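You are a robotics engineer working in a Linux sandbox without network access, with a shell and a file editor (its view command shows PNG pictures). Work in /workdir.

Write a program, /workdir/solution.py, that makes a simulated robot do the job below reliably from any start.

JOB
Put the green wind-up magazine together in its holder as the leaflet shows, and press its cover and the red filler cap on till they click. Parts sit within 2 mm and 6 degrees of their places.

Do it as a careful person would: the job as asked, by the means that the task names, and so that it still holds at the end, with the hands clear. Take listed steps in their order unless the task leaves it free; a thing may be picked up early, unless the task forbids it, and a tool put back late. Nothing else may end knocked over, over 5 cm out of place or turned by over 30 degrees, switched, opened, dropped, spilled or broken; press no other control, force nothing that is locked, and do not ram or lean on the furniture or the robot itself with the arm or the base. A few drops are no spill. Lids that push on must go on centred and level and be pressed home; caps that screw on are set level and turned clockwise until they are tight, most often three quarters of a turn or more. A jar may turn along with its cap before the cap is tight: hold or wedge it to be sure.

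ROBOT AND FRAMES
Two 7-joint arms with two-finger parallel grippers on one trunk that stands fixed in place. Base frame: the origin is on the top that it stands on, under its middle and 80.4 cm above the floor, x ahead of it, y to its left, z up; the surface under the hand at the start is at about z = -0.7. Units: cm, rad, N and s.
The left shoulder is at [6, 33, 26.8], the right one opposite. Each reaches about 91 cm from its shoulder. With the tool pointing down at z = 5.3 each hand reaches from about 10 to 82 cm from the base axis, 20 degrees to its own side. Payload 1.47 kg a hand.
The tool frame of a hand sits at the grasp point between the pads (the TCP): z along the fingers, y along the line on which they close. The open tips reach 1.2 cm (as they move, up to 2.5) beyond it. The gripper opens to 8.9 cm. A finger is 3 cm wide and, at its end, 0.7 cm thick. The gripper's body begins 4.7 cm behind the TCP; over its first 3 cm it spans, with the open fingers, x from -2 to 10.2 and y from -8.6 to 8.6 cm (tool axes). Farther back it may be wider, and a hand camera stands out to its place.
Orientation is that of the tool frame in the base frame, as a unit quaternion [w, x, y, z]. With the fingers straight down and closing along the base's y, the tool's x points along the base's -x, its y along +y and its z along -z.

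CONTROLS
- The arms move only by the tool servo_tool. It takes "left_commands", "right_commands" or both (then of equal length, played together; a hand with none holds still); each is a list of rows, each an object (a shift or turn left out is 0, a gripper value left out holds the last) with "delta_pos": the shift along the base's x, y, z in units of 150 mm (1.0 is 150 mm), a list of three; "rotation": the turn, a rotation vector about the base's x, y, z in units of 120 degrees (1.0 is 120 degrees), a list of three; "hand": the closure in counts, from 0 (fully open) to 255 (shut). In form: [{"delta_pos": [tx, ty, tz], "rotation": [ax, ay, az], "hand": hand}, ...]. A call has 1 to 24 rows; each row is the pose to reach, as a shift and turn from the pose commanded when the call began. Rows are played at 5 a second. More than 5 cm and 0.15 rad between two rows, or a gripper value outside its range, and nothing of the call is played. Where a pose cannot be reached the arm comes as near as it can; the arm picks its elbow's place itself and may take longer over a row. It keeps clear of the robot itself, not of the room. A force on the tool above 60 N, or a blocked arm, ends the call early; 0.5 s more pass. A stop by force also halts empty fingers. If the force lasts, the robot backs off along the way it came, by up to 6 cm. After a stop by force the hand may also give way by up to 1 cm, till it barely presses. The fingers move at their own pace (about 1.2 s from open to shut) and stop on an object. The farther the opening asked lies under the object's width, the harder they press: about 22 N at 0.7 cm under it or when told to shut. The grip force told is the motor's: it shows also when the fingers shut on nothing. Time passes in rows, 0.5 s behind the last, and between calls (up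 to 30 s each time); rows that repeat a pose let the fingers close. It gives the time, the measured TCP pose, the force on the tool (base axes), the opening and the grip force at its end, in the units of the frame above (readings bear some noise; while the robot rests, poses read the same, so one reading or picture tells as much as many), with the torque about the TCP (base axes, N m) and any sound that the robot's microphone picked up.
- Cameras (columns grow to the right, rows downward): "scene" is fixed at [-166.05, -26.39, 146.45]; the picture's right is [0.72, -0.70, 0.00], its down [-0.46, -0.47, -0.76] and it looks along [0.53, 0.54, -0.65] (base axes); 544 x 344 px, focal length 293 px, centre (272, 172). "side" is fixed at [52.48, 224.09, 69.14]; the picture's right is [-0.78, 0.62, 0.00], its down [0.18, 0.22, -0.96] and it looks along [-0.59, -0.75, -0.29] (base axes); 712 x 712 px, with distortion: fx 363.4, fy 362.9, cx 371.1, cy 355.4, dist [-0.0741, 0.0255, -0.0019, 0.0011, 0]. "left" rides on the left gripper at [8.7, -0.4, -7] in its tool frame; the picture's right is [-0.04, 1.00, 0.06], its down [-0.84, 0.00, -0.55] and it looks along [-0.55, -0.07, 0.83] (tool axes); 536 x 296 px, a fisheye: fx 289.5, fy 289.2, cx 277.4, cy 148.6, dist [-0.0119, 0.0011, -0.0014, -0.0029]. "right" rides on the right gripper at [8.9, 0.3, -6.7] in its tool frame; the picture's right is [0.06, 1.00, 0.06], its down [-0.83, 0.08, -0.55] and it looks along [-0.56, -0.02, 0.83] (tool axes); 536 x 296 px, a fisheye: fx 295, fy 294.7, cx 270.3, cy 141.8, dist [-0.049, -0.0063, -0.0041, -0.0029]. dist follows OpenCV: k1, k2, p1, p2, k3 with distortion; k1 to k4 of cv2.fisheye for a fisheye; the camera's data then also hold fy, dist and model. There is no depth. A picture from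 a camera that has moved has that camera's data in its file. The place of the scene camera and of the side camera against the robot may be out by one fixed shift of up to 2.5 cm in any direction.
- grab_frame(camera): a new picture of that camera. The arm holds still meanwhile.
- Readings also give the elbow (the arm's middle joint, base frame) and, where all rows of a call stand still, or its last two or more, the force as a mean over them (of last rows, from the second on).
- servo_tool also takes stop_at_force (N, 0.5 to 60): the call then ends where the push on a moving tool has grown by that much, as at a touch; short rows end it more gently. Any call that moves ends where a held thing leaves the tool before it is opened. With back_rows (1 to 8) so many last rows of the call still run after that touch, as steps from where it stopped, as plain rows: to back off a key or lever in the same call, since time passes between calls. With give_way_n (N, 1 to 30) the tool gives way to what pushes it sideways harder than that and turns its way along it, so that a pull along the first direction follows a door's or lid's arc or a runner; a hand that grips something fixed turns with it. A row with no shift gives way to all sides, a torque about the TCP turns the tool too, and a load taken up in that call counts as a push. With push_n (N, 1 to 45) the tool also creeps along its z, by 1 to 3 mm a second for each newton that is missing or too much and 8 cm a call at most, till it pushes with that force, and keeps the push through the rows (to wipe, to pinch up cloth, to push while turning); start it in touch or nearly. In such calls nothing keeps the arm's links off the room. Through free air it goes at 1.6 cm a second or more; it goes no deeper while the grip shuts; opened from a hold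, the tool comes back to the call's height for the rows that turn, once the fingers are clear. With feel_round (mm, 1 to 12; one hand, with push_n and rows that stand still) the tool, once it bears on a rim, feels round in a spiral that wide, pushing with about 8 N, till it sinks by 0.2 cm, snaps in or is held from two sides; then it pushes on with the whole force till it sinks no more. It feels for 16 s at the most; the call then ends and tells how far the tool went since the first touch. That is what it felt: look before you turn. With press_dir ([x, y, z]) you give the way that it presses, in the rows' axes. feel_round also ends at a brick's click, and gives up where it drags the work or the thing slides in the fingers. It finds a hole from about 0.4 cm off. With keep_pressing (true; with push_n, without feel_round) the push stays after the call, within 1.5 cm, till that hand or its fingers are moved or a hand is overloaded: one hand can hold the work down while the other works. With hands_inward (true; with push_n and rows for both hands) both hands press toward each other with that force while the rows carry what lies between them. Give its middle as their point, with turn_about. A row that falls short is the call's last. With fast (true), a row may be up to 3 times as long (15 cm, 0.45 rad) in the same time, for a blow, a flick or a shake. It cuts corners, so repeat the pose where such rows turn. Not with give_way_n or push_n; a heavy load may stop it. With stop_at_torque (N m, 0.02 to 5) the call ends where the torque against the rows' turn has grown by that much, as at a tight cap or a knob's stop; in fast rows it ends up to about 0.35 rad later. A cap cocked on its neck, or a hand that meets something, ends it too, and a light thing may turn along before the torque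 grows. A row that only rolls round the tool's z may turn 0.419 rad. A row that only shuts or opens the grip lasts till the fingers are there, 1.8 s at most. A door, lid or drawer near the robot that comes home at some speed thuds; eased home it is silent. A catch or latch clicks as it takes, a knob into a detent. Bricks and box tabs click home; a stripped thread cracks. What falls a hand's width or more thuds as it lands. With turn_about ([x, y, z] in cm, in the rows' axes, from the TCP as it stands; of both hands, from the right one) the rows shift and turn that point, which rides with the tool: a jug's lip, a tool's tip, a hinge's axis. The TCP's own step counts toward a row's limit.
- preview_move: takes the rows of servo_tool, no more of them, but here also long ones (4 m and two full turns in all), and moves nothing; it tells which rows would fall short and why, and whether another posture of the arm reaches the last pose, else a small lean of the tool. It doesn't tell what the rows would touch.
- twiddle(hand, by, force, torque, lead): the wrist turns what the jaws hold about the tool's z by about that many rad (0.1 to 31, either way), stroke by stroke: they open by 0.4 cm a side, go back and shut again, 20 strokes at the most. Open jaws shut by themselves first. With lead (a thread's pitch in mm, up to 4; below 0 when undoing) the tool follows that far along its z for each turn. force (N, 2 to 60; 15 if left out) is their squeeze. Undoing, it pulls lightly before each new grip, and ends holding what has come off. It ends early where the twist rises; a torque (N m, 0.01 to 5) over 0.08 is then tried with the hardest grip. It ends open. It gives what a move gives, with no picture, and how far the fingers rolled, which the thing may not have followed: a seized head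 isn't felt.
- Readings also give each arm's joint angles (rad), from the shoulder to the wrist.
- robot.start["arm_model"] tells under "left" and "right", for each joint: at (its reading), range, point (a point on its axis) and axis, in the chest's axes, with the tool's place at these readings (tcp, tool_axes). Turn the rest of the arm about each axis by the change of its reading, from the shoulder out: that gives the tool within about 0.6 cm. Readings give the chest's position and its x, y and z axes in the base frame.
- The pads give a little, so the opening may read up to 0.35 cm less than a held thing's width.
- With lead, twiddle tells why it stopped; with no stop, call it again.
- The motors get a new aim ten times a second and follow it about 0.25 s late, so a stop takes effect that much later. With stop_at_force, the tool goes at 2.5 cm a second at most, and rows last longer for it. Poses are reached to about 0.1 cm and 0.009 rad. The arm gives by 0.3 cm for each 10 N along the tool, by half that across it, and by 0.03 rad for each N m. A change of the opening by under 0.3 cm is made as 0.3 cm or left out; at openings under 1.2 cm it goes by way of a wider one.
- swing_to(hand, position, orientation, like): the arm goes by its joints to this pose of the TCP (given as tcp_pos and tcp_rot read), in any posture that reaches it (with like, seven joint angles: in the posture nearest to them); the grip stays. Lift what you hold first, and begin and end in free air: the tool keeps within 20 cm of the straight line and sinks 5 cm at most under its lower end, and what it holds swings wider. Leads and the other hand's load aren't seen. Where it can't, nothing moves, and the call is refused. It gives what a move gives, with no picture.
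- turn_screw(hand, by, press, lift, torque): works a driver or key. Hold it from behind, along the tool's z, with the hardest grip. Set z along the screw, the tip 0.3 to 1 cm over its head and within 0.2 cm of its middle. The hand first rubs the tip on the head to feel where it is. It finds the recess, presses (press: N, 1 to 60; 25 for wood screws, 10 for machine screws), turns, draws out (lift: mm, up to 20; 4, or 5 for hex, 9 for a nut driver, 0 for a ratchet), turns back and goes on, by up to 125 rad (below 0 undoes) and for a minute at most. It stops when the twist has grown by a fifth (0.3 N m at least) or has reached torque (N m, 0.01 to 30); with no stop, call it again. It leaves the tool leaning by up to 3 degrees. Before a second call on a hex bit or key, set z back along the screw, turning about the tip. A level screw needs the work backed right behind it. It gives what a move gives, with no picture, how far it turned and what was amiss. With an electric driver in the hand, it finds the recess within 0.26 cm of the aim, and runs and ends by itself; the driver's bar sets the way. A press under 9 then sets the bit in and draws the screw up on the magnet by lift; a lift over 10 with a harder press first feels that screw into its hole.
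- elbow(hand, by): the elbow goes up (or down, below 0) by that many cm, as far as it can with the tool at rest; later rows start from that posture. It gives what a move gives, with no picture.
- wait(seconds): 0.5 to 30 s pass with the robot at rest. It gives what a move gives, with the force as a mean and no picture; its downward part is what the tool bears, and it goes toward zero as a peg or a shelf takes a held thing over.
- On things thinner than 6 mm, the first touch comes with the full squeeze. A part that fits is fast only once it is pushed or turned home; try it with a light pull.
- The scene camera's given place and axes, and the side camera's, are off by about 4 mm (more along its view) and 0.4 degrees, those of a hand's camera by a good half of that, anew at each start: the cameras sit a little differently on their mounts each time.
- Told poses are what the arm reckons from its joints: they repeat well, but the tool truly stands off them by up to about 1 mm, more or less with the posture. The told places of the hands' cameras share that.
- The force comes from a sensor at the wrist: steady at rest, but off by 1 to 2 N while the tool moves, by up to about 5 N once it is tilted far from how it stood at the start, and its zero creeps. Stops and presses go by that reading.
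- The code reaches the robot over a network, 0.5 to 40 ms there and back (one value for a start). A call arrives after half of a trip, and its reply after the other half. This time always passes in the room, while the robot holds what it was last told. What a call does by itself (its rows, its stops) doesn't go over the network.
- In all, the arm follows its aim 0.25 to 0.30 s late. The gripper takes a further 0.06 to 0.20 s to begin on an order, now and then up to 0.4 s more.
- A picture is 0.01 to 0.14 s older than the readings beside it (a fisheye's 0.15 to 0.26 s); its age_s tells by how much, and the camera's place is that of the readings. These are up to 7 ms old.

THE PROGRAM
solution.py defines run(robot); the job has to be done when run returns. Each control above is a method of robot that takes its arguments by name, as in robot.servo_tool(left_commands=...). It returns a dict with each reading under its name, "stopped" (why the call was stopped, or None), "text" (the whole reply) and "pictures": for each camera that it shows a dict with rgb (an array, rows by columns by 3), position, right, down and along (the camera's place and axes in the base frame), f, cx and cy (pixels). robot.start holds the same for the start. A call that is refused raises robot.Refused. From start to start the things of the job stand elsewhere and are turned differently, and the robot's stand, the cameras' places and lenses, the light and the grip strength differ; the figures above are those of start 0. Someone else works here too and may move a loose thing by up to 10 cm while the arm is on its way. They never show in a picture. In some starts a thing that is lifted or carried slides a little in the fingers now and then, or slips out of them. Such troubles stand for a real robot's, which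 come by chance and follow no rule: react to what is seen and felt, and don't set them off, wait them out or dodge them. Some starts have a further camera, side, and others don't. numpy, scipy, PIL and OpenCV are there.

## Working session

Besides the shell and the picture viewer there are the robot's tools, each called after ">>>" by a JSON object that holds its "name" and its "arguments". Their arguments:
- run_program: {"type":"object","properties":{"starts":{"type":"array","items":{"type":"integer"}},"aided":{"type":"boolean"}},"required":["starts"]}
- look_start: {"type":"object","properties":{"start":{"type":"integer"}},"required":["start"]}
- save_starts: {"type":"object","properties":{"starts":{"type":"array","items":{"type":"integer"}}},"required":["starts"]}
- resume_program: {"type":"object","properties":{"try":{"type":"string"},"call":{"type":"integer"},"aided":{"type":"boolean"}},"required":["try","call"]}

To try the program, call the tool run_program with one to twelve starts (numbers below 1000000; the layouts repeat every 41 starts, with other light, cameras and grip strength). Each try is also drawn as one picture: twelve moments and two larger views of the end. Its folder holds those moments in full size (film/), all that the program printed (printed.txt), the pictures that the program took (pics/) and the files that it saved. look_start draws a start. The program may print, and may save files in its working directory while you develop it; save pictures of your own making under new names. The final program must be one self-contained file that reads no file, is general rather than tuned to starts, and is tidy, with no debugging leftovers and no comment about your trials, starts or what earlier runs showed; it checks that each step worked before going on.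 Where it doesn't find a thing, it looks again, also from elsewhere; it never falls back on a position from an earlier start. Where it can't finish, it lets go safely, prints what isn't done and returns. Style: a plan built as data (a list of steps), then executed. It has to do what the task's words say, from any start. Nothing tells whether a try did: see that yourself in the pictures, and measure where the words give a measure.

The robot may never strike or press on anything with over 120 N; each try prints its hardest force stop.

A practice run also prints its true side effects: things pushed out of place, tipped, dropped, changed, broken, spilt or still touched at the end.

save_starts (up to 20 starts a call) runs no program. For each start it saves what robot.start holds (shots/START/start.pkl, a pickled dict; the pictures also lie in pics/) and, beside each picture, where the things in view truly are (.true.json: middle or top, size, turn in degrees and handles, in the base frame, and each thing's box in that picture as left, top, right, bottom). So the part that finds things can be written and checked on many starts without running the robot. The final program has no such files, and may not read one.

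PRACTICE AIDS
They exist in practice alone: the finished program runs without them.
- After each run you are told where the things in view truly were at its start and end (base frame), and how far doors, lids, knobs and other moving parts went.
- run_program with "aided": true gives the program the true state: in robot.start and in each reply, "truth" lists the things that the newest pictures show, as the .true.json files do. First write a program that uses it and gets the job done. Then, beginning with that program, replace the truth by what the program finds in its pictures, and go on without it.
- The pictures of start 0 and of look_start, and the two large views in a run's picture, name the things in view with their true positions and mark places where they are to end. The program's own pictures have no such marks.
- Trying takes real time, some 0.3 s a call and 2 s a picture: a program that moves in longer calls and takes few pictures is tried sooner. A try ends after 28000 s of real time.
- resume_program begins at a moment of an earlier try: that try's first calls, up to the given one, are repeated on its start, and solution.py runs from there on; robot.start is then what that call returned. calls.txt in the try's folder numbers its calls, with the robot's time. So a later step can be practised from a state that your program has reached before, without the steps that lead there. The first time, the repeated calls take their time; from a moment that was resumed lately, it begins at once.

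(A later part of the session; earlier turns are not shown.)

```bash
cd /workdir && cat src/i_job.py
```

```text
# ---------------------------------------------------------------- assembling

@dataclass
class Seat:
    """A part's place in the shell's frame, and how the fingers fit in beside it there."""
    at: tuple
    depth: float               # of the finger tips under the part's top
    slack: float               # a part that stops higher than this has missed its seat
    grips: tuple = ((0, 0),)   # headings of the fingers' width, and offsets along it
    proud: float = 0.0         # how much higher it rests till it is pressed home
    lead: float = 0.0          # how far in front of its stop it is lowered, to be pushed back against that

    def goal(self, size):
        return Pose(np.add(self.at, (self.lead, 0, 0)) * size[[0, 0, 1]], np.eye(3))


SEATS = {
    DRUM: Seat((*PINS[1], BED), 0.8, 1.2, ((0, 0), (-0.7, 0))),
    WHEEL: Seat((*PINS[0], BED), 0.9, 1.2, ((0, 0), (0.6, -0.55), (-0.6, -0.55))),
    IDLER: Seat((*PINS[2], BED), 0.8, 1.2, ((-0.4, 0.55),)),
    FEED: Seat((*PINS[3], BED), 0.8, 1.2, ((0.5, 0), (1.1, 0.55), (-0.1, 0.55))),
    TUBE: Seat((5.82, 1.75, BED), 0.95, 0.3, lead=0.15),
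    BALLAST: Seat((5.48, -0.85, BED), 0.8, 0.3, ((np.pi / 2, 0),)),
    COVER: Seat((0, -0.04, RIM), 1.3, 0.22, proud=0.2),
    CAP: Seat((*FILLER_HOLE, RIM + COVER.top - 0.36), 0.85, 0.6, ((0, 0), (np.pi / 2, 0)), proud=0.2)}
NUDGES = ((0, -0.08), (0.1, 0), (0, 0.08), (-0.1, 0), (0.18, -0.05), (-0.18, -0.05), (0.16, 0.08))
# Leans of the hand that takes a toppled part, the turns that it can make from there, and the most room that each counts for.
RIGHTINGS = ((0.95, 1.57, np.inf), (0.65, 1.57, 2.0), (0.35, 1.3, 1.2), (0.01, 0.95, 0.9), (-0.4, 0, 0.5), (-0.8, 0, 0.4))
WIDE_PLAY, CLOSE_PLAY = 1.4, 0.55  # of the open fingers round a part, on the bench and in the magazine


@dataclass
class Move:
    """A part's move: the tool's pose in the part's frame, and the part's goal in the holder's."""
    arm: Arm
    part: Thing
    grip: Pose
    goal: Pose
    into_seat: bool

    def __post_init__(self):
        self.width = width_across(self.part, self.grip.axes)

    @property
    def held(self):
        """The part where the fingers now have it."""
        return self.part.moved_to(self.arm.pose.carry(self.grip.inverse()))


def width_across(part, axes):
    """The part's width between the fingers of a tool that has these axes in the part's frame; a toppled one's at its disc."""
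    way = np.abs(axes[:2, 1]).argmax()
    return -2 * min(solid.low[way] for solid in part.shape.solids[:1 + part.toppled]) * part.state[SCALE]


def hang(part, grip, tool):
    """How far the held part or a finger tip hangs under the TCP of the tool."""
    tips = tool.world(tip_reach(width_across(part, grip.axes)) * UP)[2] - 1.5 * abs(tool.axes[2, 0])
    return tool.position[2] - min(tips, part.moved_to(tool.carry(grip.inverse())).underside())


def hand_height(tool):
    """The height of the lowest point of the gripper's body and camera."""
    return (hand_spheres(tool, 0) @ (0, 0, 1, -1)).min()


def grip_pose(part, heading, depth, offset=0.0, pitch=0.0):
    """The tool's pose in the part's frame, with the middle of the tips' edge `depth` under the part's top."""
    axes = tool_axes(heading, pitch)
    tips = np.r_[offset * axes[:2, 0], (part.shape.top - depth) * part.state[STRETCH]]
    return Pose(tips - tip_reach(width_across(part, axes)) * axes[:, 2], axes)


def deep_grip(part, heading, off_centre, pitch):
    """The size of the patch held, and the grip, with the tips as deep as the bench and a round part's disc allow."""
    shape, edge = part.shape, np.linspace(-1.5, 1.5, 61)
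    flat = 0.03 if shape.turns == ROUND else min(1.5, width_across(part, tool_axes(heading + np.pi / 2)) / 2)
    offset = off_centre * (1.1 + flat)
    along, rise = (offset + edge) * np.cos(pitch), edge * np.sin(pitch)
    ground = np.full(len(edge), 0.3)
    if shape.turns == ROUND:
        hub, disc = shape.solids[:2]
        ground[along ** 2 < 1.2 * (disc.radius ** 2 - hub.radius ** 2)] = disc.high[2] + 0.17
    depth = shape.top - (ground - rise).max()
    patch = min(depth - rise[abs(along) <= flat].min(), flat + along[-1], flat - along[0])
    return patch, grip_pose(part, heading, depth, offset, pitch)


def any_grips(part):
    """All grips on an upright part, leaning ones too. Each comes with its worth, and the part's pose on a place on the bench."""
    headings = {ROUND: 24, 2: 4, 1: 2 if part.shape is COVER else 4}[part.shape.turns]
    headings, upright = 2 * np.pi * np.arange(headings) / headings, Pose(np.zeros(3), np.eye(3))
    for pitch, off_centre, heading in product((0, 0.25, -0.25, -0.5, 0.5, 0.75), (0, 0.5, -0.5, 1, -1), headings):
        patch, grip = deep_grip(part, heading, off_centre, pitch)
        if patch > 0.3:
            yield 4 * patch, grip, upright
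    for offset, heading in product((0, 0.55, -0.55), headings):
        yield np.inf, grip_pose(part, heading, SEATS[part.shape].depth, offset), upright


def righting_grips(part):
    """Grips on a toppled part, across a level axis about which the hand can then turn it toward its next better lie.

    Each comes with its worth, and with the part's pose over a place on the bench after that turn.
    """
    shape, axes = part.shape, part.pose.axes
    way, held = np.cross(axes[:, 2], UP), shape.solids[:2][-1]
    if shape.turns < ROUND:
        hinges = np.outer((1, -1), axes[:, int(abs(axes[2, 0]) > 0.7)])
    else:
        hinges = COMPASS[::6] @ axes[:, :2].T if part.tilt > 2.9 else [unit(way)]
    needed = part.tilt - max(tilt for tilt in shape.tilts if tilt < part.tilt - 0.5)
    centre = part.world((held.low + held.high) / 2 * UP)
    for (lean, swing, worth), clear, hinge, side in product(RIGHTINGS, (0.2, 0.6), hinges, (1, -1)):
        down = turn(-lean * hinge) @ unit(hinge[2] * hinge - UP)
        width = np.cross(side * hinge, down)
        offset = min((centre[2] - part.underside() - clear + 0.4 * down[2]) / abs(width[2]) - 1.5, 0.6)
        if hinge @ way < -0.25 or offset < -1.4:
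            continue
        tool = Pose(centre - offset * np.sign(width[2]) * width, np.c_[width, side * hinge, down])
        grip = part.pose.inverse().carry(tool)
        grip = backed_off(grip, tip_reach(width_across(part, grip.axes)) - 0.4)
        tool = Pose(np.zeros(3), turn(min(swing, needed) * hinge) @ axes).carry(grip)
        tool = tool.at_height(hang(part, grip, tool))
        if hand_height(tool) > 0.5:
            yield worth + 0.2 - clear, grip, tool.carry(grip.inverse())


def backed_off(tool, distance):
    return tool.shifted(-distance * tool.axes[:, 2])


class Job(Bench):
    """The steps of the assembly."""

    def __init__(self, robot):
        super().__init__(robot)
        self.carrying = None
        self.clicks_before = {}

    @property
    def clicks(self):
        return sum(arm.clicks for arm in self.arms)

    @property
    def carry_level(self):
        """The height at which a part's foot passes over the magazine."""
        return self.shell.world((RIM + COVER.top if COVER in self.fitted else BED + DRUM.top) * UP)[2] + 1.1

    def play(self, pose):
        return CLOSE_PLAY if self.holder.covers(pose.position, 2) else WIDE_PLAY

    def room_to_grip(self, arm, part, pose, grip):
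        """The room that arm and fingers have to take or leave the part in that pose."""
        tool, opening = pose.carry(grip), width_across(part, grip.axes) + self.play(pose)
        if hand_height(tool) < self.level + 0.4:
            return -np.inf
        room = self.space.room_at(arm, [tool, tool.shifted(4 * UP), backed_off(tool, 9)], opening)
        if part.toppled and room > -np.inf:
            _, _, _, _, roll, bend, _ = arm.posture(tool)
            room = min(room, max(0.3, 1 + 5 * bend * np.cos(roll)))  # a straight wrist cannot turn freely
        near = [other.spheres() for other in self.others(part.shape)
                if room > -np.inf and np.linalg.norm(other.position - pose.position) < 25]
        if not near:
            return room
        gap = gap_between(np.vstack([tip_spheres(tool, opening), hand_spheres(tool, opening)]), np.vstack(near))
        return min(room, max(6 * gap, gap))

    def seat_grips(self, part):
        """For either arm and way round: the room at the part's seat, the arm, and the grip that fits in best there."""
        def offers(arm):
            for (pitch, worth), (heading, offset) in product(LEANS.items(), seat.grips):
                grip = grip_pose(part, heading + flip * np.pi, seat.depth - 1.2 * abs(pitch), offset * (-1) ** flip, pitch)
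                tool = self.holder.pose.carry(seat.goal(part.size)).carry(grip)
                yield min(worth, self.space.room_at(arm, [tool, tool.shifted(3 * UP)], width_across(part, grip.axes))), grip

        seat, grips = SEATS[part.shape], []
        for arm, flip in product(self.arms, (0, 1)):
            if arm is not self.too_far:
                grips.append(self.choose(offers, [arm]))
        return grips

    def direct_move(self, part, grips):
        """The room, the arm and the move with which the part is best taken by one of these grips and seated."""
        def offers(arm):
            for seat_room, _, grip in (entry for entry in grips if entry[1] is arm):
                twist = arm.polar(self.holder.pose.carry(goal).carry(grip))[3]
                for same in sorted(alike, key=lambda same: abs(arm.polar(same.pose.carry(grip))[3] - twist)):
                    room = self.room_to_grip(arm, part, same.pose, grip)
                    yield min(room, seat_room), Move(arm, same, grip, goal, True)
                    if room >= AMPLE:
                        break

        goal, turns = SEATS[part.shape].goal(part.size), part.shape.turns
        alike = [part.moved_to(part.pose.turned(2 * np.pi * step / turns)) for step in range(turns)]
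        return self.choose(offers)

    def best_move(self, part):
        """Straight into the seat if there is room for that; else to a place on the bench from which there is."""
        def offers(arm):
            for worth, grip, lie in righting_grips(part) if part.toppled else any_grips(part):
                yield min(worth, self.room_to_grip(arm, part, part.pose, grip)), (grip, lie)

        room, move, grips = -np.inf, None, self.seat_grips(part.moved_to(self.holder.pose))
        if not self.perched(part.pose):
            room, _, move = self.direct_move(part, grips)
        if room < 0.9:
            wanted, arm, choice = self.choose(offers)
            wanted = min(wanted, 1.5, max(seat_room for seat_room, _, _ in grips))
            for there in self.free_places(part):
                if room + 0.3 >= wanted:
                    break
                grip, goal = choice[0], there.pose.carry(choice[1])
                spare = min(wanted, self.room_to_grip(arm, part, goal, grip))
                if spare > room + 0.3:
                    spare = min(spare, self.direct_move(there, grips)[0])
                if spare > room + 0.3:
                    room, move = spare, Move(arm, part, grip, self.holder.pose.inverse().carry(goal), False)
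        if room < -1:
            self.too_far = None
            raise Trouble(f"no hand has room to take the {part.shape.name}")
        return move

    def calibrate_cameras(self):
        moves = [self.direct_move(part, self.seat_grips(part)) for part in self.loose.values()]
        for arm in dict.fromkeys(arm for room, arm, _ in moves if room > 0):
            self.calibrate(arm)

    def check_hold(self):
        move = self.carrying
        if move.arm.opening < move.width - 0.5:
            self.carrying = None
            self.loose[move.part.shape] = move.part.moved_to(move.held.pose.at_height(self.level))
            self.upset.add(move.part.shape)
            raise Trouble(f"the {move.part.shape.name} is not in the fingers")

    def sight_part(self, part, views):
        """Measures the part in the pictures that the hand takes on its way down to it."""
        around, expected = self.others(part.shape), part.moved_to(part.pose)
        if len(views) == 1:
            measure(views, part, around)
        refine(views, part, around)
        # From close by the part lies in the hand's shadow.
        if support(views[-1:], part, around) < (0.18 if len(views) == 1 else 0.08):
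            self.refuted.append(expected)
            raise Trouble(f"the {part.shape.name} is not where it was seen")

    def pick(self, move):
        arm, part = move.arm, move.part
        opening, views = move.width + self.play(part.pose), []
        arm.set_opening(opening)
        if not self.travel(arm, part.pose.carry(backed_off(move.grip, 9))):
            raise Trouble(f"there is no way to the {part.shape.name}")
        for height in (3.0, 2.0):
            views.append(arm.look())
            self.sight_part(part, views)
            if not arm.slide(part.pose.carry(backed_off(move.grip, height)), 0.5, stop_at_force=6):
                arm.barred.append(part.pose.carry(move.grip))
                arm.slide(views[0].tool)
                raise Trouble(f"the hand could not get down to the {part.shape.name}")
        if arm.lower(part.pose.carry(move.grip), 0.0) < 0.3:
            arm.set_opening(0)
        body = part.shape.solids[0]
        least = (body.high - body.low)[np.abs(move.grip.axes[:2, 1]).argmax()] * part.state[SCALE]
        if not least - 0.3 < arm.opening < move.width + 0.3:
            arm.barred.append(part.pose.carry(move.grip))
            self.upset.add(part.shape)
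            if arm.opening < 0.3:
                self.refuted.append(part)
            arm.set_opening(max(opening, arm.opening + CLOSE_PLAY))
            raise Trouble(f"the fingers could not close on the {part.shape.name}")
        if move.into_seat:
            self.measure_grip(move)
        if not part.toppled:
            self.upset.discard(part.shape)
        self.carrying, move.width = move, arm.opening + 0.05
        self.lift(move)
        self.check_hold()

    def lift(self, move):
        move.arm.rise(self.carry_level + hang(move.part, move.grip, move.arm.aim), 1.0)

    def measure_grip(self, move):
        """Notes how the part lies in the fingers, which have squared it and centred it between them."""
        view, part = move.arm.look(), move.part
        squared = view.tool.carry(move.grip.inverse())
        along = np.cross(view.tool.axes[:, 1], UP)
        position = squared.position + along * (along @ (part.position - squared.position))
        part.state[[X, Y, YAW]] = *position[:2], turn_between(np.eye(3), squared.axes)[2]
        fit([view], [part], part.free(0.02, X, Y), (3, 2, 1.5), self.others(part.shape))
        move.grip = part.pose.inverse().carry(view.tool)
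        self.loose[part.shape] = part

    def carry(self, move, tool):
        arrived = self.travel(move.arm, tool, move.grip.local(move.part.pose.local(move.part.spheres()[:, :3])))
        self.check_hold()
        if not arrived:
            raise Trouble(f"there is no way to carry the {move.part.shape.name}")

    def let_go(self, move):
        """Opens the fingers and leaves the part where it is."""
        self.loose[move.part.shape], self.carrying = move.held, None
        move.arm.set_opening(move.width + self.play(move.held.pose))
        self.lift(move)

    def put_down(self, move, pose):
        tool = pose.carry(move.grip)
        self.carry(move, tool.at_height(self.carry_level + hang(move.part, move.grip, tool)))
        higher = move.arm.lower(tool, 0.6, 1.0)
        self.check_hold()
        if higher > 1.2:
            raise Trouble(f"something lies where the {move.part.shape.name} was to go")
        self.let_go(move)
        self.loose[move.part.shape].merit = float(not move.part.toppled)

    def sight_holder(self, view, around):
        """Corrects the holder's place for the arm's error in its present posture."""
        fit([view], [self.holder, self.shell], self.holder.free(0.1, X, Y) + self.holder.free(0.01, Z, YAW),
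            (4, 3, 2, 1.5), around)

    def allow_for_slide(self, move, view):
        """Notes it if the part has slid down in the fingers."""
        held = move.held
        slide = max(np.arange(0, 1.0, 0.05), key=lambda slide: support([view], held.moved_to(held.pose.shifted(-slide * UP)), ()))
        if slide > 0.17:
            move.grip = move.grip.shifted(slide * UP)

    def line_up(self, move):
        """Brings the part over its seat, by way of a place from which the camera sees the shell."""
        def over_seat():
            return self.holder.pose.carry(move.goal).at_height(self.carry_level).carry(move.grip)

        arm, shape = move.arm, move.part.shape
        asides = ((-2, 7.5, 0), (-2, -7.5, 0), (0, 0, 0)) if shape is COVER else ((-4, 0, 0), (-2, 0, 0), (0, 0, 0))
        lookouts = [over_seat().shifted(over_seat().axes @ aside) for aside in asides]
        self.carry(move, max(lookouts, key=lambda pose: min(1.0, self.space.room_at(arm, [pose], arm.opening))))
        view = arm.look()
        self.allow_for_slide(move, view)
        self.sight_holder(view, [*self.others(shape), move.held])
        arm.slide(over_seat(), 1.0)
        self.check_hold()

    def insert(self, move):
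        def goal():
            return self.holder.pose.carry(move.goal).carry(move.grip).shifted(seat.proud * UP)

        def short():
            self.check_hold()
            return arm.pose.position[2] > goal().position[2] + seat.slack and self.clicks == self.clicks_before[shape]

        arm, shape, seat = move.arm, move.part.shape, SEATS[move.part.shape]
        self.clicks_before[shape] = self.clicks
        arm.lower(goal(), 0.5, seat.slack)
        if short():
            self.allow_for_slide(move, arm.look())
        if short() and shape.turns == ROUND:
            arm.slide(arm.aim, rests=3, push_n=10, press_dir=[0, 0, -1], feel_round=3)
        for nudge in NUDGES:
            if short():
                nudged = goal().shifted(self.holder.pose.axes[:, :2] @ nudge)
                arm.rise(arm.aim.position[2] + 0.3)
                arm.slide(nudged.at_height(arm.aim.position[2]))
                arm.lower(nudged, 0.5, np.inf)
        if short():
            raise Trouble(f"the {shape.name} did not go in")
        if seat.lead:
            arm.slide(arm.aim.shifted(-(seat.lead + 0.4) * self.holder.pose.axes[:, 0]), 0.04, stop_at_force=3.5)
        if seat.at[:2] in PINS:
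            arm.slide(arm.aim.shifted(0.2 * UP))  # or the tips would wedge between the shell's lips as they open
        self.let_go(move)

    def check_seated(self, arm, shape):
        """Feels the height of the part's top, and sees where it lies."""
        seat = SEATS[shape]
        seated = Thing(shape, self.shell.world(np.array(seat.at)), self.holder.state[YAW], self.holder.size)
        higher = self.touch(arm, seated.world(shape.top * UP) + seat.proud * UP, 0.35)
        arm.slide(arm.aim.shifted(6 * UP), 1.0, opening=FULL_OPENING)
        view = arm.look()
        part = self.loose[shape] = seated.moved_to(seated.pose.shifted((higher + seat.proud) * UP))
        self.sight_holder(view, self.things)
        refine([view], part, self.others(shape))
        off, merit = np.hypot(*(self.shell.local(part.position) - seat.at)[:2]), support([view], part, self.things)
        if not -0.3 < higher < 0.2 or merit < 0.1 or (merit > FAIR and off > 0.2):
            self.upset.add(shape)
            raise Trouble(f"the {shape.name} does not sit in its place")
        del self.loose[shape]
        self.fitted[shape] = seated

    def seat(self, shape):
        """Takes the part to its seat, by way of a handier place if need be."""
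        for _ in range(5):
            move = self.best_move(self.locate(shape))
            if move.into_seat or move.arm in self.holder_for:
                self.calibrate(move.arm)
            if not self.perched(move.part.pose):
                move.part.state[[Z, ROLL, NOD]] = self.level, 0, 0
            self.pick(move)
            if move.into_seat:
                self.line_up(move)
                self.insert(move)
                self.check_seated(move.arm, shape)
                return
            self.put_down(move, self.holder.pose.carry(move.goal))
        raise Trouble(f"the {shape.name} could not be brought within reach of its seat")

    def press_home(self, shape):
        """Presses on the middle of the part till it clicks. One that would not click is first set on anew."""
        if shape not in self.fitted:
            self.seat(shape)
        arm, top = self.working, self.fitted[shape].world(shape.top * UP)
        self.hover(arm, [top])
        higher = self.touch(arm, top, 0.5)
        for _ in range(3):
            arm.slide(arm.aim, rests=12, push_n=45, press_dir=[0, 0, -1])
            higher = self.touch(arm, top, 0.5)
            if self.clicks > self.clicks_before[shape]:
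                break
        arm.rise(top[2] + 6)
        if self.clicks == self.clicks_before[shape]:
            self.loose[shape] = self.fitted.pop(shape)
            raise Trouble(f"the {shape.name} did not click")
        if higher > 0.3:
            raise Trouble(f"the {shape.name} clicked but stands too high")

    def recover(self):
        """Sets what is held down on the bench, and lifts the hand off the work."""
        move = self.carrying
        self.setbacks += 1
        if move:
            self.lift(move)
            places = (there.pose for there in self.free_places(move.held)
                      if self.room_to_grip(move.arm, move.part, there.pose, move.grip) >= 1.5)
            for pose in chain(islice(places, 3), [move.part.pose]):
                try:
                    self.put_down(move, pose)
                except Trouble as trouble:
                    print(f"Setting it down: {trouble}.")
                if not self.carrying:
                    break
            else:
                move.arm.lower(move.arm.aim.at_height(self.level + move.grip.position[2]), 0.6)
                self.let_go(move)
        if self.working:
            self.working.rise(self.level + 11)

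    def withdraw(self):
        if self.working:
            self.travel(self.working, self.working.chain(self.working.parking)[2], least=0.5)


# ---------------------------------------------------------------- the plan

@dataclass
class Step:
    what: str
    action: callable
    arguments: tuple = ()
    tries: int = 2


PLAN = [
    Step("find the holder", Job.find_holder),
    Step("park the arms", Job.make_room),
    Step("survey the bench", Job.survey),
    Step("calibrate the cameras", Job.calibrate_cameras, tries=3),
    *[Step(f"seat the {shape.name}", Job.seat, (shape,), 10) for shape in (DRUM, WHEEL, IDLER, FEED, TUBE, BALLAST)],
    Step("lay the cover on", Job.seat, (COVER,), 10),
    Step("press the cover till it clicks", Job.press_home, (COVER,), 3),
    Step("set the filler cap in", Job.seat, (CAP,), 10),
    Step("press the filler cap till it clicks", Job.press_home, (CAP,), 3),
]


def carry_out(job, step, robot):
    for arm in job.arms:
        arm.barred.clear()
    for _ in range(step.tries):
        try:
            step.action(job, *step.arguments)
            return True
        except (Trouble, robot.Refused) as trouble:
            print(f"Trying to {step.what}: {trouble}.")
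            job.recover()
    return False


def run(robot):
    job, left = Job(robot), list(PLAN)
    while left and carry_out(job, left[0], robot):
        left.pop(0)
    job.withdraw()
    print("Not done: " + "; ".join(step.what for step in left) + "." if left else "The magazine is assembled.")
```

```bash
cd /workdir && cat src/h_bench.py
```

```text
# ---------------------------------------------------------------- moving about and looking

NO_LOAD = np.zeros((0, 3))
SURVEY_HEIGHT = 46
ALL_ROUND = np.radians([0, 180, 25, -25, 155, -155, 55, -55, 125, -125, 90, -90])
# Corners of the zone round the holder that the arms may use: along the bench, and toward the wall behind it.
WORK_ZONE = np.array([(side * x, y, 0) for side in (-1, 1) for x, y in ((64, -58), (66, 0), (55, 26), (20, 33))])
# The plainest last, when the places of the others are taken.
PARTS = (COVER, TUBE, CAP, IDLER, WHEEL, FEED, DRUM, BALLAST)
# The hand leans over the magazine only where the arm is cramped: pitches, and the most room that each counts for.
LEANS = {0: np.inf, 0.12: 1.2, -0.12: 1.2, 0.22: 1.05, -0.22: 1.05, 0.35: 0.9, -0.35: 0.9}


def tips_on(point, axes):
    """The tool's pose with the shut fingers on the point; if they lean, with their lower corner."""
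    corner = np.clip(-10 * axes[2, 0], -1.2, 1.2)
    return Pose(point + 0.25 * abs(axes[2, 0]) * UP - axes @ (corner, 0, tip_reach(0)), axes)


class Bench:
    """The two arms, of which one works while the other is parked, and what they know of the bench."""

    def __init__(self, robot):
        readings = dict(robot.start)
        self.arms = [Arm(robot, side, readings) for side in ("right", "left")]
        self.space = Space(self.arms)
        self.working = None
        self.holder = self.shell = self.relief = None
        self.holder_for = {}  # the holder's state as each calibrated arm measures it
        self.too_far = None   # an arm that cannot look at the holder from enough sides to work in it
        self.overviews = []   # not yet taken into the relief
        self.refuted = []     # sightings that a close look did not bear out
        self.upset = set()    # shapes that may have toppled
        self.surveys = self.setbacks = 0
        self.loose, self.fitted = {}, {}

    @property
    def things(self):
        return [self.holder, self.shell, *self.loose.values(), *self.fitted.values()]

    @property
    def level(self):
        """The height of the bench top, on which the robot stands too."""
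        return self.holder.world(-PLATE * UP)[2] if self.holder else -0.5

    def others(self, shape):
        return [thing for thing in self.things if thing.shape is not shape]

    def travel(self, arm, goal, load=NO_LOAD, least=-1.0):
        """Takes the hand to the goal; False if there is no way with that much room."""
        if self.working not in (None, arm):
            idle = self.working
            if not self.travel(idle, idle.chain(idle.parking)[2]):
                return False
            self.working = None
        room, stops = self.space.route(arm, goal, load)
        if room < least and arm.aim.axes[2, 2] > -0.8 and not len(load):
            arm.straighten()
            room, stops = self.space.route(arm, goal, load)
        if room >= least:
            self.working = arm
            if all(arm.swing(pose, joints) for pose, joints in stops):
                return True
        arm.barred.append(goal)
        return False

    def park(self, arm, work):
        """Moves the arm high up, away from the place of work and as far to its own side as it may go."""
        side, places = np.sign(arm.shoulder[1]), []
        for radius, outward, twist in product((26, 33, 40), np.linspace(-0.6, 1.5, 8), (-2, 0, 2)):
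            pose = arm.from_polar(radius, side * outward, 56, twist, 0)
            if self.space.room_at(arm, [pose], FULL_OPENING) >= AMPLE:
                merit = np.hypot(*(pose.position - work)[:2]) + 10 * outward - abs(twist - arm.polar(arm.aim)[3])
                places.append((merit, pose))
        for _, pose in sorted(places, key=lambda place: -place[0])[:12]:
            if self.travel(arm, pose, least=0):
                break
        arm.parking, self.working = arm.joints, None

    def choose(self, offers, arms=()):
        """Of `offers(arm)`, each (room, choice), the first with ample room or else the roomiest, with its arm.

        The working arm is preferred.
        """
        best = -np.inf, None, None
        for arm in sorted(arms or self.arms, key=lambda arm: arm is not self.working):
            handicap = 0.2 * abs(best[0]) if best[1] else 0.0
            for room, choice in offers(arm):
                if min(room, AMPLE) > best[0] + handicap:
                    best, handicap = (room, arm, choice), 0.01
                if best[0] >= AMPLE:
                    return best
        return best

    def view(self, target, distances, slants, headings):
        """A picture of the target from the first of these places that leaves room, or None."""
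        def offers(arm):
            for distance, heading in product(distances, headings):
                pose = arm.looking_at(target, distance, heading, slant)
                if self.space.sight_gap(arm, pose, target) > 1.5:
                    yield self.space.room_at(arm, [pose], FULL_OPENING, NO_LOAD), pose

        for slant in slants:
            for _ in range(3):
                room, arm, pose = self.choose(offers)
                if room < 1:
                    break
                if self.travel(arm, pose):
                    arm.set_opening(FULL_OPENING)
                    return Overview(arm.look(), np.vstack([MAST, *[each.silhouette(each.joints) for each in self.arms]]))
        return None

    def overview(self, spot, heading, distances=(SURVEY_HEIGHT,)):
        """Adds a picture from above the spot, if possible with the hand at that heading; None if out of reach."""
        overview = self.view(np.r_[spot[:2], self.level], distances, (0, 0.25, 0.5), heading + ALL_ROUND)
        if overview:
            self.overviews.append(overview)
        return overview

    def find_holder(self):
        """Searches the bench ahead, and trusts a sighting from right above, or one that an earlier picture bears out."""
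        ahead, sighted = np.array([24.0, 6.0, 0.0]), []
        for arm in self.arms:
            arm.rise(TALLEST + 8, 3.0)
            arm.parking = arm.joints
        self.park(self.arms[1], ahead)
        for offset in ((0, 0, 0), (0, 24, 0), (0, -18, 0), (12, 8, 0), (-8, 0, 0), (4, 42, 0), (0, 14, 0)):
            spot = ahead + offset
            for _ in range(3):
                overview = self.overview(spot, np.pi + 1.5 * self.setbacks, (SURVEY_HEIGHT, 55))
                holder = overview and overview.spot_holder(self.level)
                if not holder:
                    break
                expected = any(np.linalg.norm(holder.position - place) < 9 for place in [spot, *sighted])
                if expected and support([overview.view], holder, [in_holder(holder)]) > FAIR:
                    self.holder, self.shell = holder, in_holder(holder)
                    return
                spot = holder.position
                sighted.append(spot)
        raise Trouble("the holder with the green shell was not found")

    def make_room(self):
        zone = WORK_ZONE * np.sign(self.holder.pose.axes[0, 1])
        self.space.allow(np.c_[self.holder.pose.world(zone), np.zeros(len(zone))])
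        for arm in sorted(self.arms, key=lambda arm: arm is not self.working):
            self.park(arm, self.holder.position)

    def unseen_spots(self):
        """Spots round the holder that none of the overviews shows, those amid the largest patch first."""
        grid = ground_grid((0, 0), 36, 2, 0).reshape(-1, 3)
        spots = self.holder.pose.at_height(self.level + 1).world(grid[(np.hypot(*grid.T[:2]) < 35) & (abs(grid[:, 1]) < 21)])
        spots = spots[~np.any([overview.shows(spots) for overview in self.overviews], axis=0)]
        spots = [spot for spot in spots if gap_between(beads(spot, spot, 0, 1), self.space.posts) > 2]
        return sorted(spots, key=lambda spot: -np.sum(np.linalg.norm(spots - spot, axis=1) < 7))

    def survey(self):
        """Finds the loose parts and what else stands round the holder. Each survey looks from other places."""
        aside = COMPASS[19 * self.surveys % len(COMPASS)] * 7 * bool(self.surveys)
        heading = self.holder.state[YAW] + np.pi / 2 + self.surveys
        for spot in ((0, -12), (26, -8), (24, 13), (0, 13), (-26, 13), (-28, -8)):
            self.overview(self.holder.pose.world(np.r_[spot + aside, 0]), heading)
        if not self.overviews:
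            raise Trouble("no hand can look at the bench")
        for _ in range(4):
            any(self.overview(spot, heading, (SURVEY_HEIGHT, 36)) for spot in self.unseen_spots()[2::5])
        if not self.surveys:
            calibrate([overview.view for overview in self.overviews], self.holder,
                      self.holder.free(1, X, Y, Z) + self.holder.free(0.05, YAW, SCALE))
            self.relief = Relief(self.holder, self.space.feet)
        # Every third survey starts afresh, in case one part has been taken for another.
        self.loose = {shape: part for shape, part in self.loose.items() if part.merit > CLEAR and self.surveys % 3}
        for shape in PARTS:
            if shape not in self.fitted and shape not in self.loose:
                self.recognise(shape, self.holder.position, 45, FAINT)
        self.carve()
        self.surveys += 1

    def times_refuted(self, shape, place):
        return sum(wrong.shape is shape and np.linalg.norm(wrong.position - place) < 1.5 for wrong in self.refuted)

    def recognise(self, shape, centre, radius, needed):
        """Notes where the part lies on the bench, if the overviews show it with the needed merit; gives the merit."""
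        def doubt(place):
            if np.linalg.norm(place - centre) > radius:
                return 1.0
            towering = self.surveys > 0 and self.space.height_at(place) > 15
            # The corners of the arms' foot plates look like the weight.
            on_plate = shape is BALLAST and np.all(abs(place[:2] - self.space.feet[1:]) < (8.5, 7), axis=1).any()
            return 0.25 * sum([towering, on_plate, self.times_refuted(shape, place)])

        last = self.loose.pop(shape, Thing(shape, centre))
        like = Thing(shape, last.pose.at_height(self.level).position, last.state[YAW], self.holder.size, last.merit)
        merit, part = find_part(self.overviews, like, self.others(shape), doubt)
        if merit > needed:
            self.loose[shape], part.merit = part, merit
        return merit

    def carve(self):
        kit = [self.holder, *[part for part in self.loose.values() if part.merit > CLEAR]]
        while self.overviews:
            self.relief.carve(self.overviews.pop(), self.level, kit)
        self.space.set_relief(self.relief.heights(), self.level)

    def perched(self, pose):
        return pose.position[2] > self.level + 0.3 or pose.axes[2, 2] < 0.995

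    def locate(self, shape):
        """Finds the part afresh near its last known place; a lost one by a new survey, or else on the holder."""
        needed = FAIR
        if shape not in self.loose:
            self.survey()
            needed = FAINT
        last, merit = self.loose.get(shape, Thing(shape, self.holder.position, self.holder.state[YAW], self.holder.size)), 0.0
        heading = self.holder.state[YAW] + np.pi / 2 + self.setbacks * np.pi
        for quarter, distances in ((0, (30, 38, SURVEY_HEIGHT)), (np.pi / 2, (38, SURVEY_HEIGHT))):
            if merit < CLEAR or shape in self.upset:
                self.overview(last.position, heading + quarter, distances)
                merit = self.recognise(shape, last.position, 15, needed)
        views = [overview.view for overview in self.overviews]
        if shape in self.upset or merit < FAIR or (merit < CLEAR and self.holder.covers(last.position, 4)):
            self.examine(self.loose[shape] if merit > CLEAR else last, FAIR if shape in self.upset else CLEAR)
        self.carve()
        if shape not in self.loose:
            if needed == FAINT:
                self.refuted.clear()
            raise Trouble(f"the {shape.name} was not found")
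        if shape.turns == 1 and not self.perched(self.loose[shape].pose):
            self.orient(self.loose[shape], views[-1])
        return self.loose[shape]

    def examine(self, last, needed):
        """Looks from three sides for a part that may have toppled, or may lie on the holder or in the magazine."""
        def merit(part):
            return part.merit - 0.01 * np.linalg.norm(part.middle - last.middle) - 0.25 * self.times_refuted(part.shape, part.position)

        overviews, part = list(self.overviews), last
        for _ in range(2):
            target = part.middle
            for side in (1.2, 3.3, 5.1):
                headings = self.holder.state[YAW] + side + self.setbacks + ALL_ROUND[[0, 2, 3, 6, 7]]
                overviews += filter(None, [self.view(target, (20, 27), (0.5, 0.25), headings)])
            part = max(possible_lies(overviews, last, self.holder, self.others(last.shape)), key=merit, default=None)
            if not part or np.linalg.norm(part.middle - target) < 5:
                break
        if part and merit(part) > needed:
            self.loose[last.shape] = part

    def orient(self, part, view):
        """Tells the part's two ends apart, with the help of a picture from its side."""
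        side = self.view(part.position + UP, (19, 26, 34), (0.55, 0.3), part.state[YAW] + np.pi / 2 + ALL_ROUND)
        self.loose[part.shape] = right_way_round([view, side.view] if side else [view], part, self.others(part.shape))

    def free_places(self, part, angles=ALL_ROUND):
        """The part at places on the bench near the holder where it has 2.5 cm to spare all round, the nearest first."""
        spots = [self.holder.pose.world(np.array([x, y, 0.0])) for x, y in product(range(-21, 22, 7), (-14, -10, 0, 10, 14))]
        others = np.vstack([self.space.posts, *[other.spheres() for other in self.others(part.shape)]])
        for spot in sorted(spots, key=lambda spot: np.linalg.norm(spot - part.position)):
            if any(other.covers(spot) for other in self.others(part.shape)):
                continue
            for angle in angles:
                there = part.moved_to(Pose(spot, self.holder.pose.axes).at_height(self.level).turned(angle))
                if gap_between(there.spheres(), others) > 2.5 and self.space.above_relief(there.spheres() + (0, 0, 3, 0)) > 2.9:
                    yield there

    def hover(self, arm, points):
        """Takes the finger tips to 3 cm over the first of the points at which there is room; gives that point."""
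        def offers(arm):
            headings = sorted(self.holder.state[YAW] + ALL_ROUND, key=lambda heading: -np.sum(tool_axes(heading) * arm.aim.axes))
            for (pitch, worth), point, heading in product(LEANS.items(), points, headings):
                poses = [tips_on(point + height * UP, tool_axes(heading, pitch)) for height in (3, 0)]
                yield min(worth, self.space.room_at(arm, poses, arm.opening)), (point, poses[0])

        for _ in range(3):
            _, _, choice = self.choose(offers, [arm])
            if choice and self.travel(arm, choice[1]):
                return choice[0]
        raise Trouble(f"the {arm.side} hand found no way to the holder")

    def touch(self, arm, point, tolerance):
        """Lowers the shut fingers onto the point; gives how much higher than that they met something."""
        goal = tips_on(point, arm.aim.axes)
        arm.slide(goal.shifted(2.2 * UP))
        arm.set_opening(0)
        return arm.lower(goal, tolerance, tolerance)

    def feel(self, arm, points):
        """How much higher one of the points is felt than it was seen."""
        point = self.hover(arm, points)
        higher = self.touch(arm, point, 0.8)
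        arm.rise(point[2] + 7)
        if not -0.7 < higher < 0.4 + 0.1 * min(self.setbacks, 3):
            raise Trouble("the work was not felt at the height at which it was seen")
        return higher

    def calibration_views(self, arm):
        """Pictures of the holder from far and from near, in directions that differ as much as there is room for."""
        def roomy(distance, slants):
            poses = [arm.looking_at(self.holder.position, distance, heading, slant)
                     for heading, slant in product(np.radians(np.arange(0, 360, 20)), slants)]
            return [pose for pose in poses if self.space.room_at(arm, [pose], FULL_OPENING, NO_LOAD) >= 2]

        near = roomy(19, (-0.05, 0.55))
        if len(near) < 8:
            near += roomy(27, (0.55, 0.8))
        chosen = near[:1]
        while len(chosen) < min(6, len(near)):
            chosen.append(max(near, key=lambda pose: min(
                np.linalg.norm((pose.axes - other.axes) * [[1], [1], [2.5]]) for other in chosen)))
        chosen.sort(key=lambda pose: arm.polar(pose)[3])
        chosen[:0] = sorted(roomy(38, (0, 0.3)), key=lambda pose: arm.polar(pose)[3])[:1]
        arm.set_opening(FULL_OPENING)
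        return [arm.look() for pose in chosen if self.travel(arm, pose, least=1.0)]

    def calibrate(self, arm):
        """Measures the holder, and the mounting of the arm's camera: the ground plan by sight and heights by touch."""
        if arm in self.holder_for:
            self.holder.state[:] = self.holder_for[arm]
            return
        views, around, first = self.calibration_views(arm), self.things[2:], not self.holder_for
        holder = self.holder.moved_to(self.holder.pose)
        plan = holder.free(1, X, Y) + holder.free(0.05, YAW) + holder.free(0.05, SCALE) * first
        heights = holder.free(1, Z) + holder.free(0.05, STRETCH) * first
        if len(views) < 3 or calibrate(views, holder, plan + heights, around) < 0.25:
            self.too_far = arm
            raise Trouble(f"the {arm.side} camera could not be calibrated on the holder")
        if first and support(views, in_holder(holder), around) < support(
                views, in_holder(holder.moved_to(holder.pose.turned(np.pi))), around):
            holder.state[YAW] += np.pi
        self.holder.state[:] = holder.state
        spots = [there.position for there in self.free_places(Thing(FINGER_TIPS, holder.position), [0])]
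        higher = self.feel(arm, np.roll(spots, -self.setbacks, axis=0))
        if first:
            pins = holder.world(np.c_[PINS, np.full(len(PINS), PIN_TOP)])
            holder.state[STRETCH] += (self.feel(arm, pins[[1, 0]]) - higher) / (PIN_TOP + PLATE)
        holder.state[Z] = self.level + higher + PLATE * holder.state[STRETCH]
        calibrate(views, holder, plan, around)
        self.holder.state[:] = self.holder_for[arm] = holder.state
```

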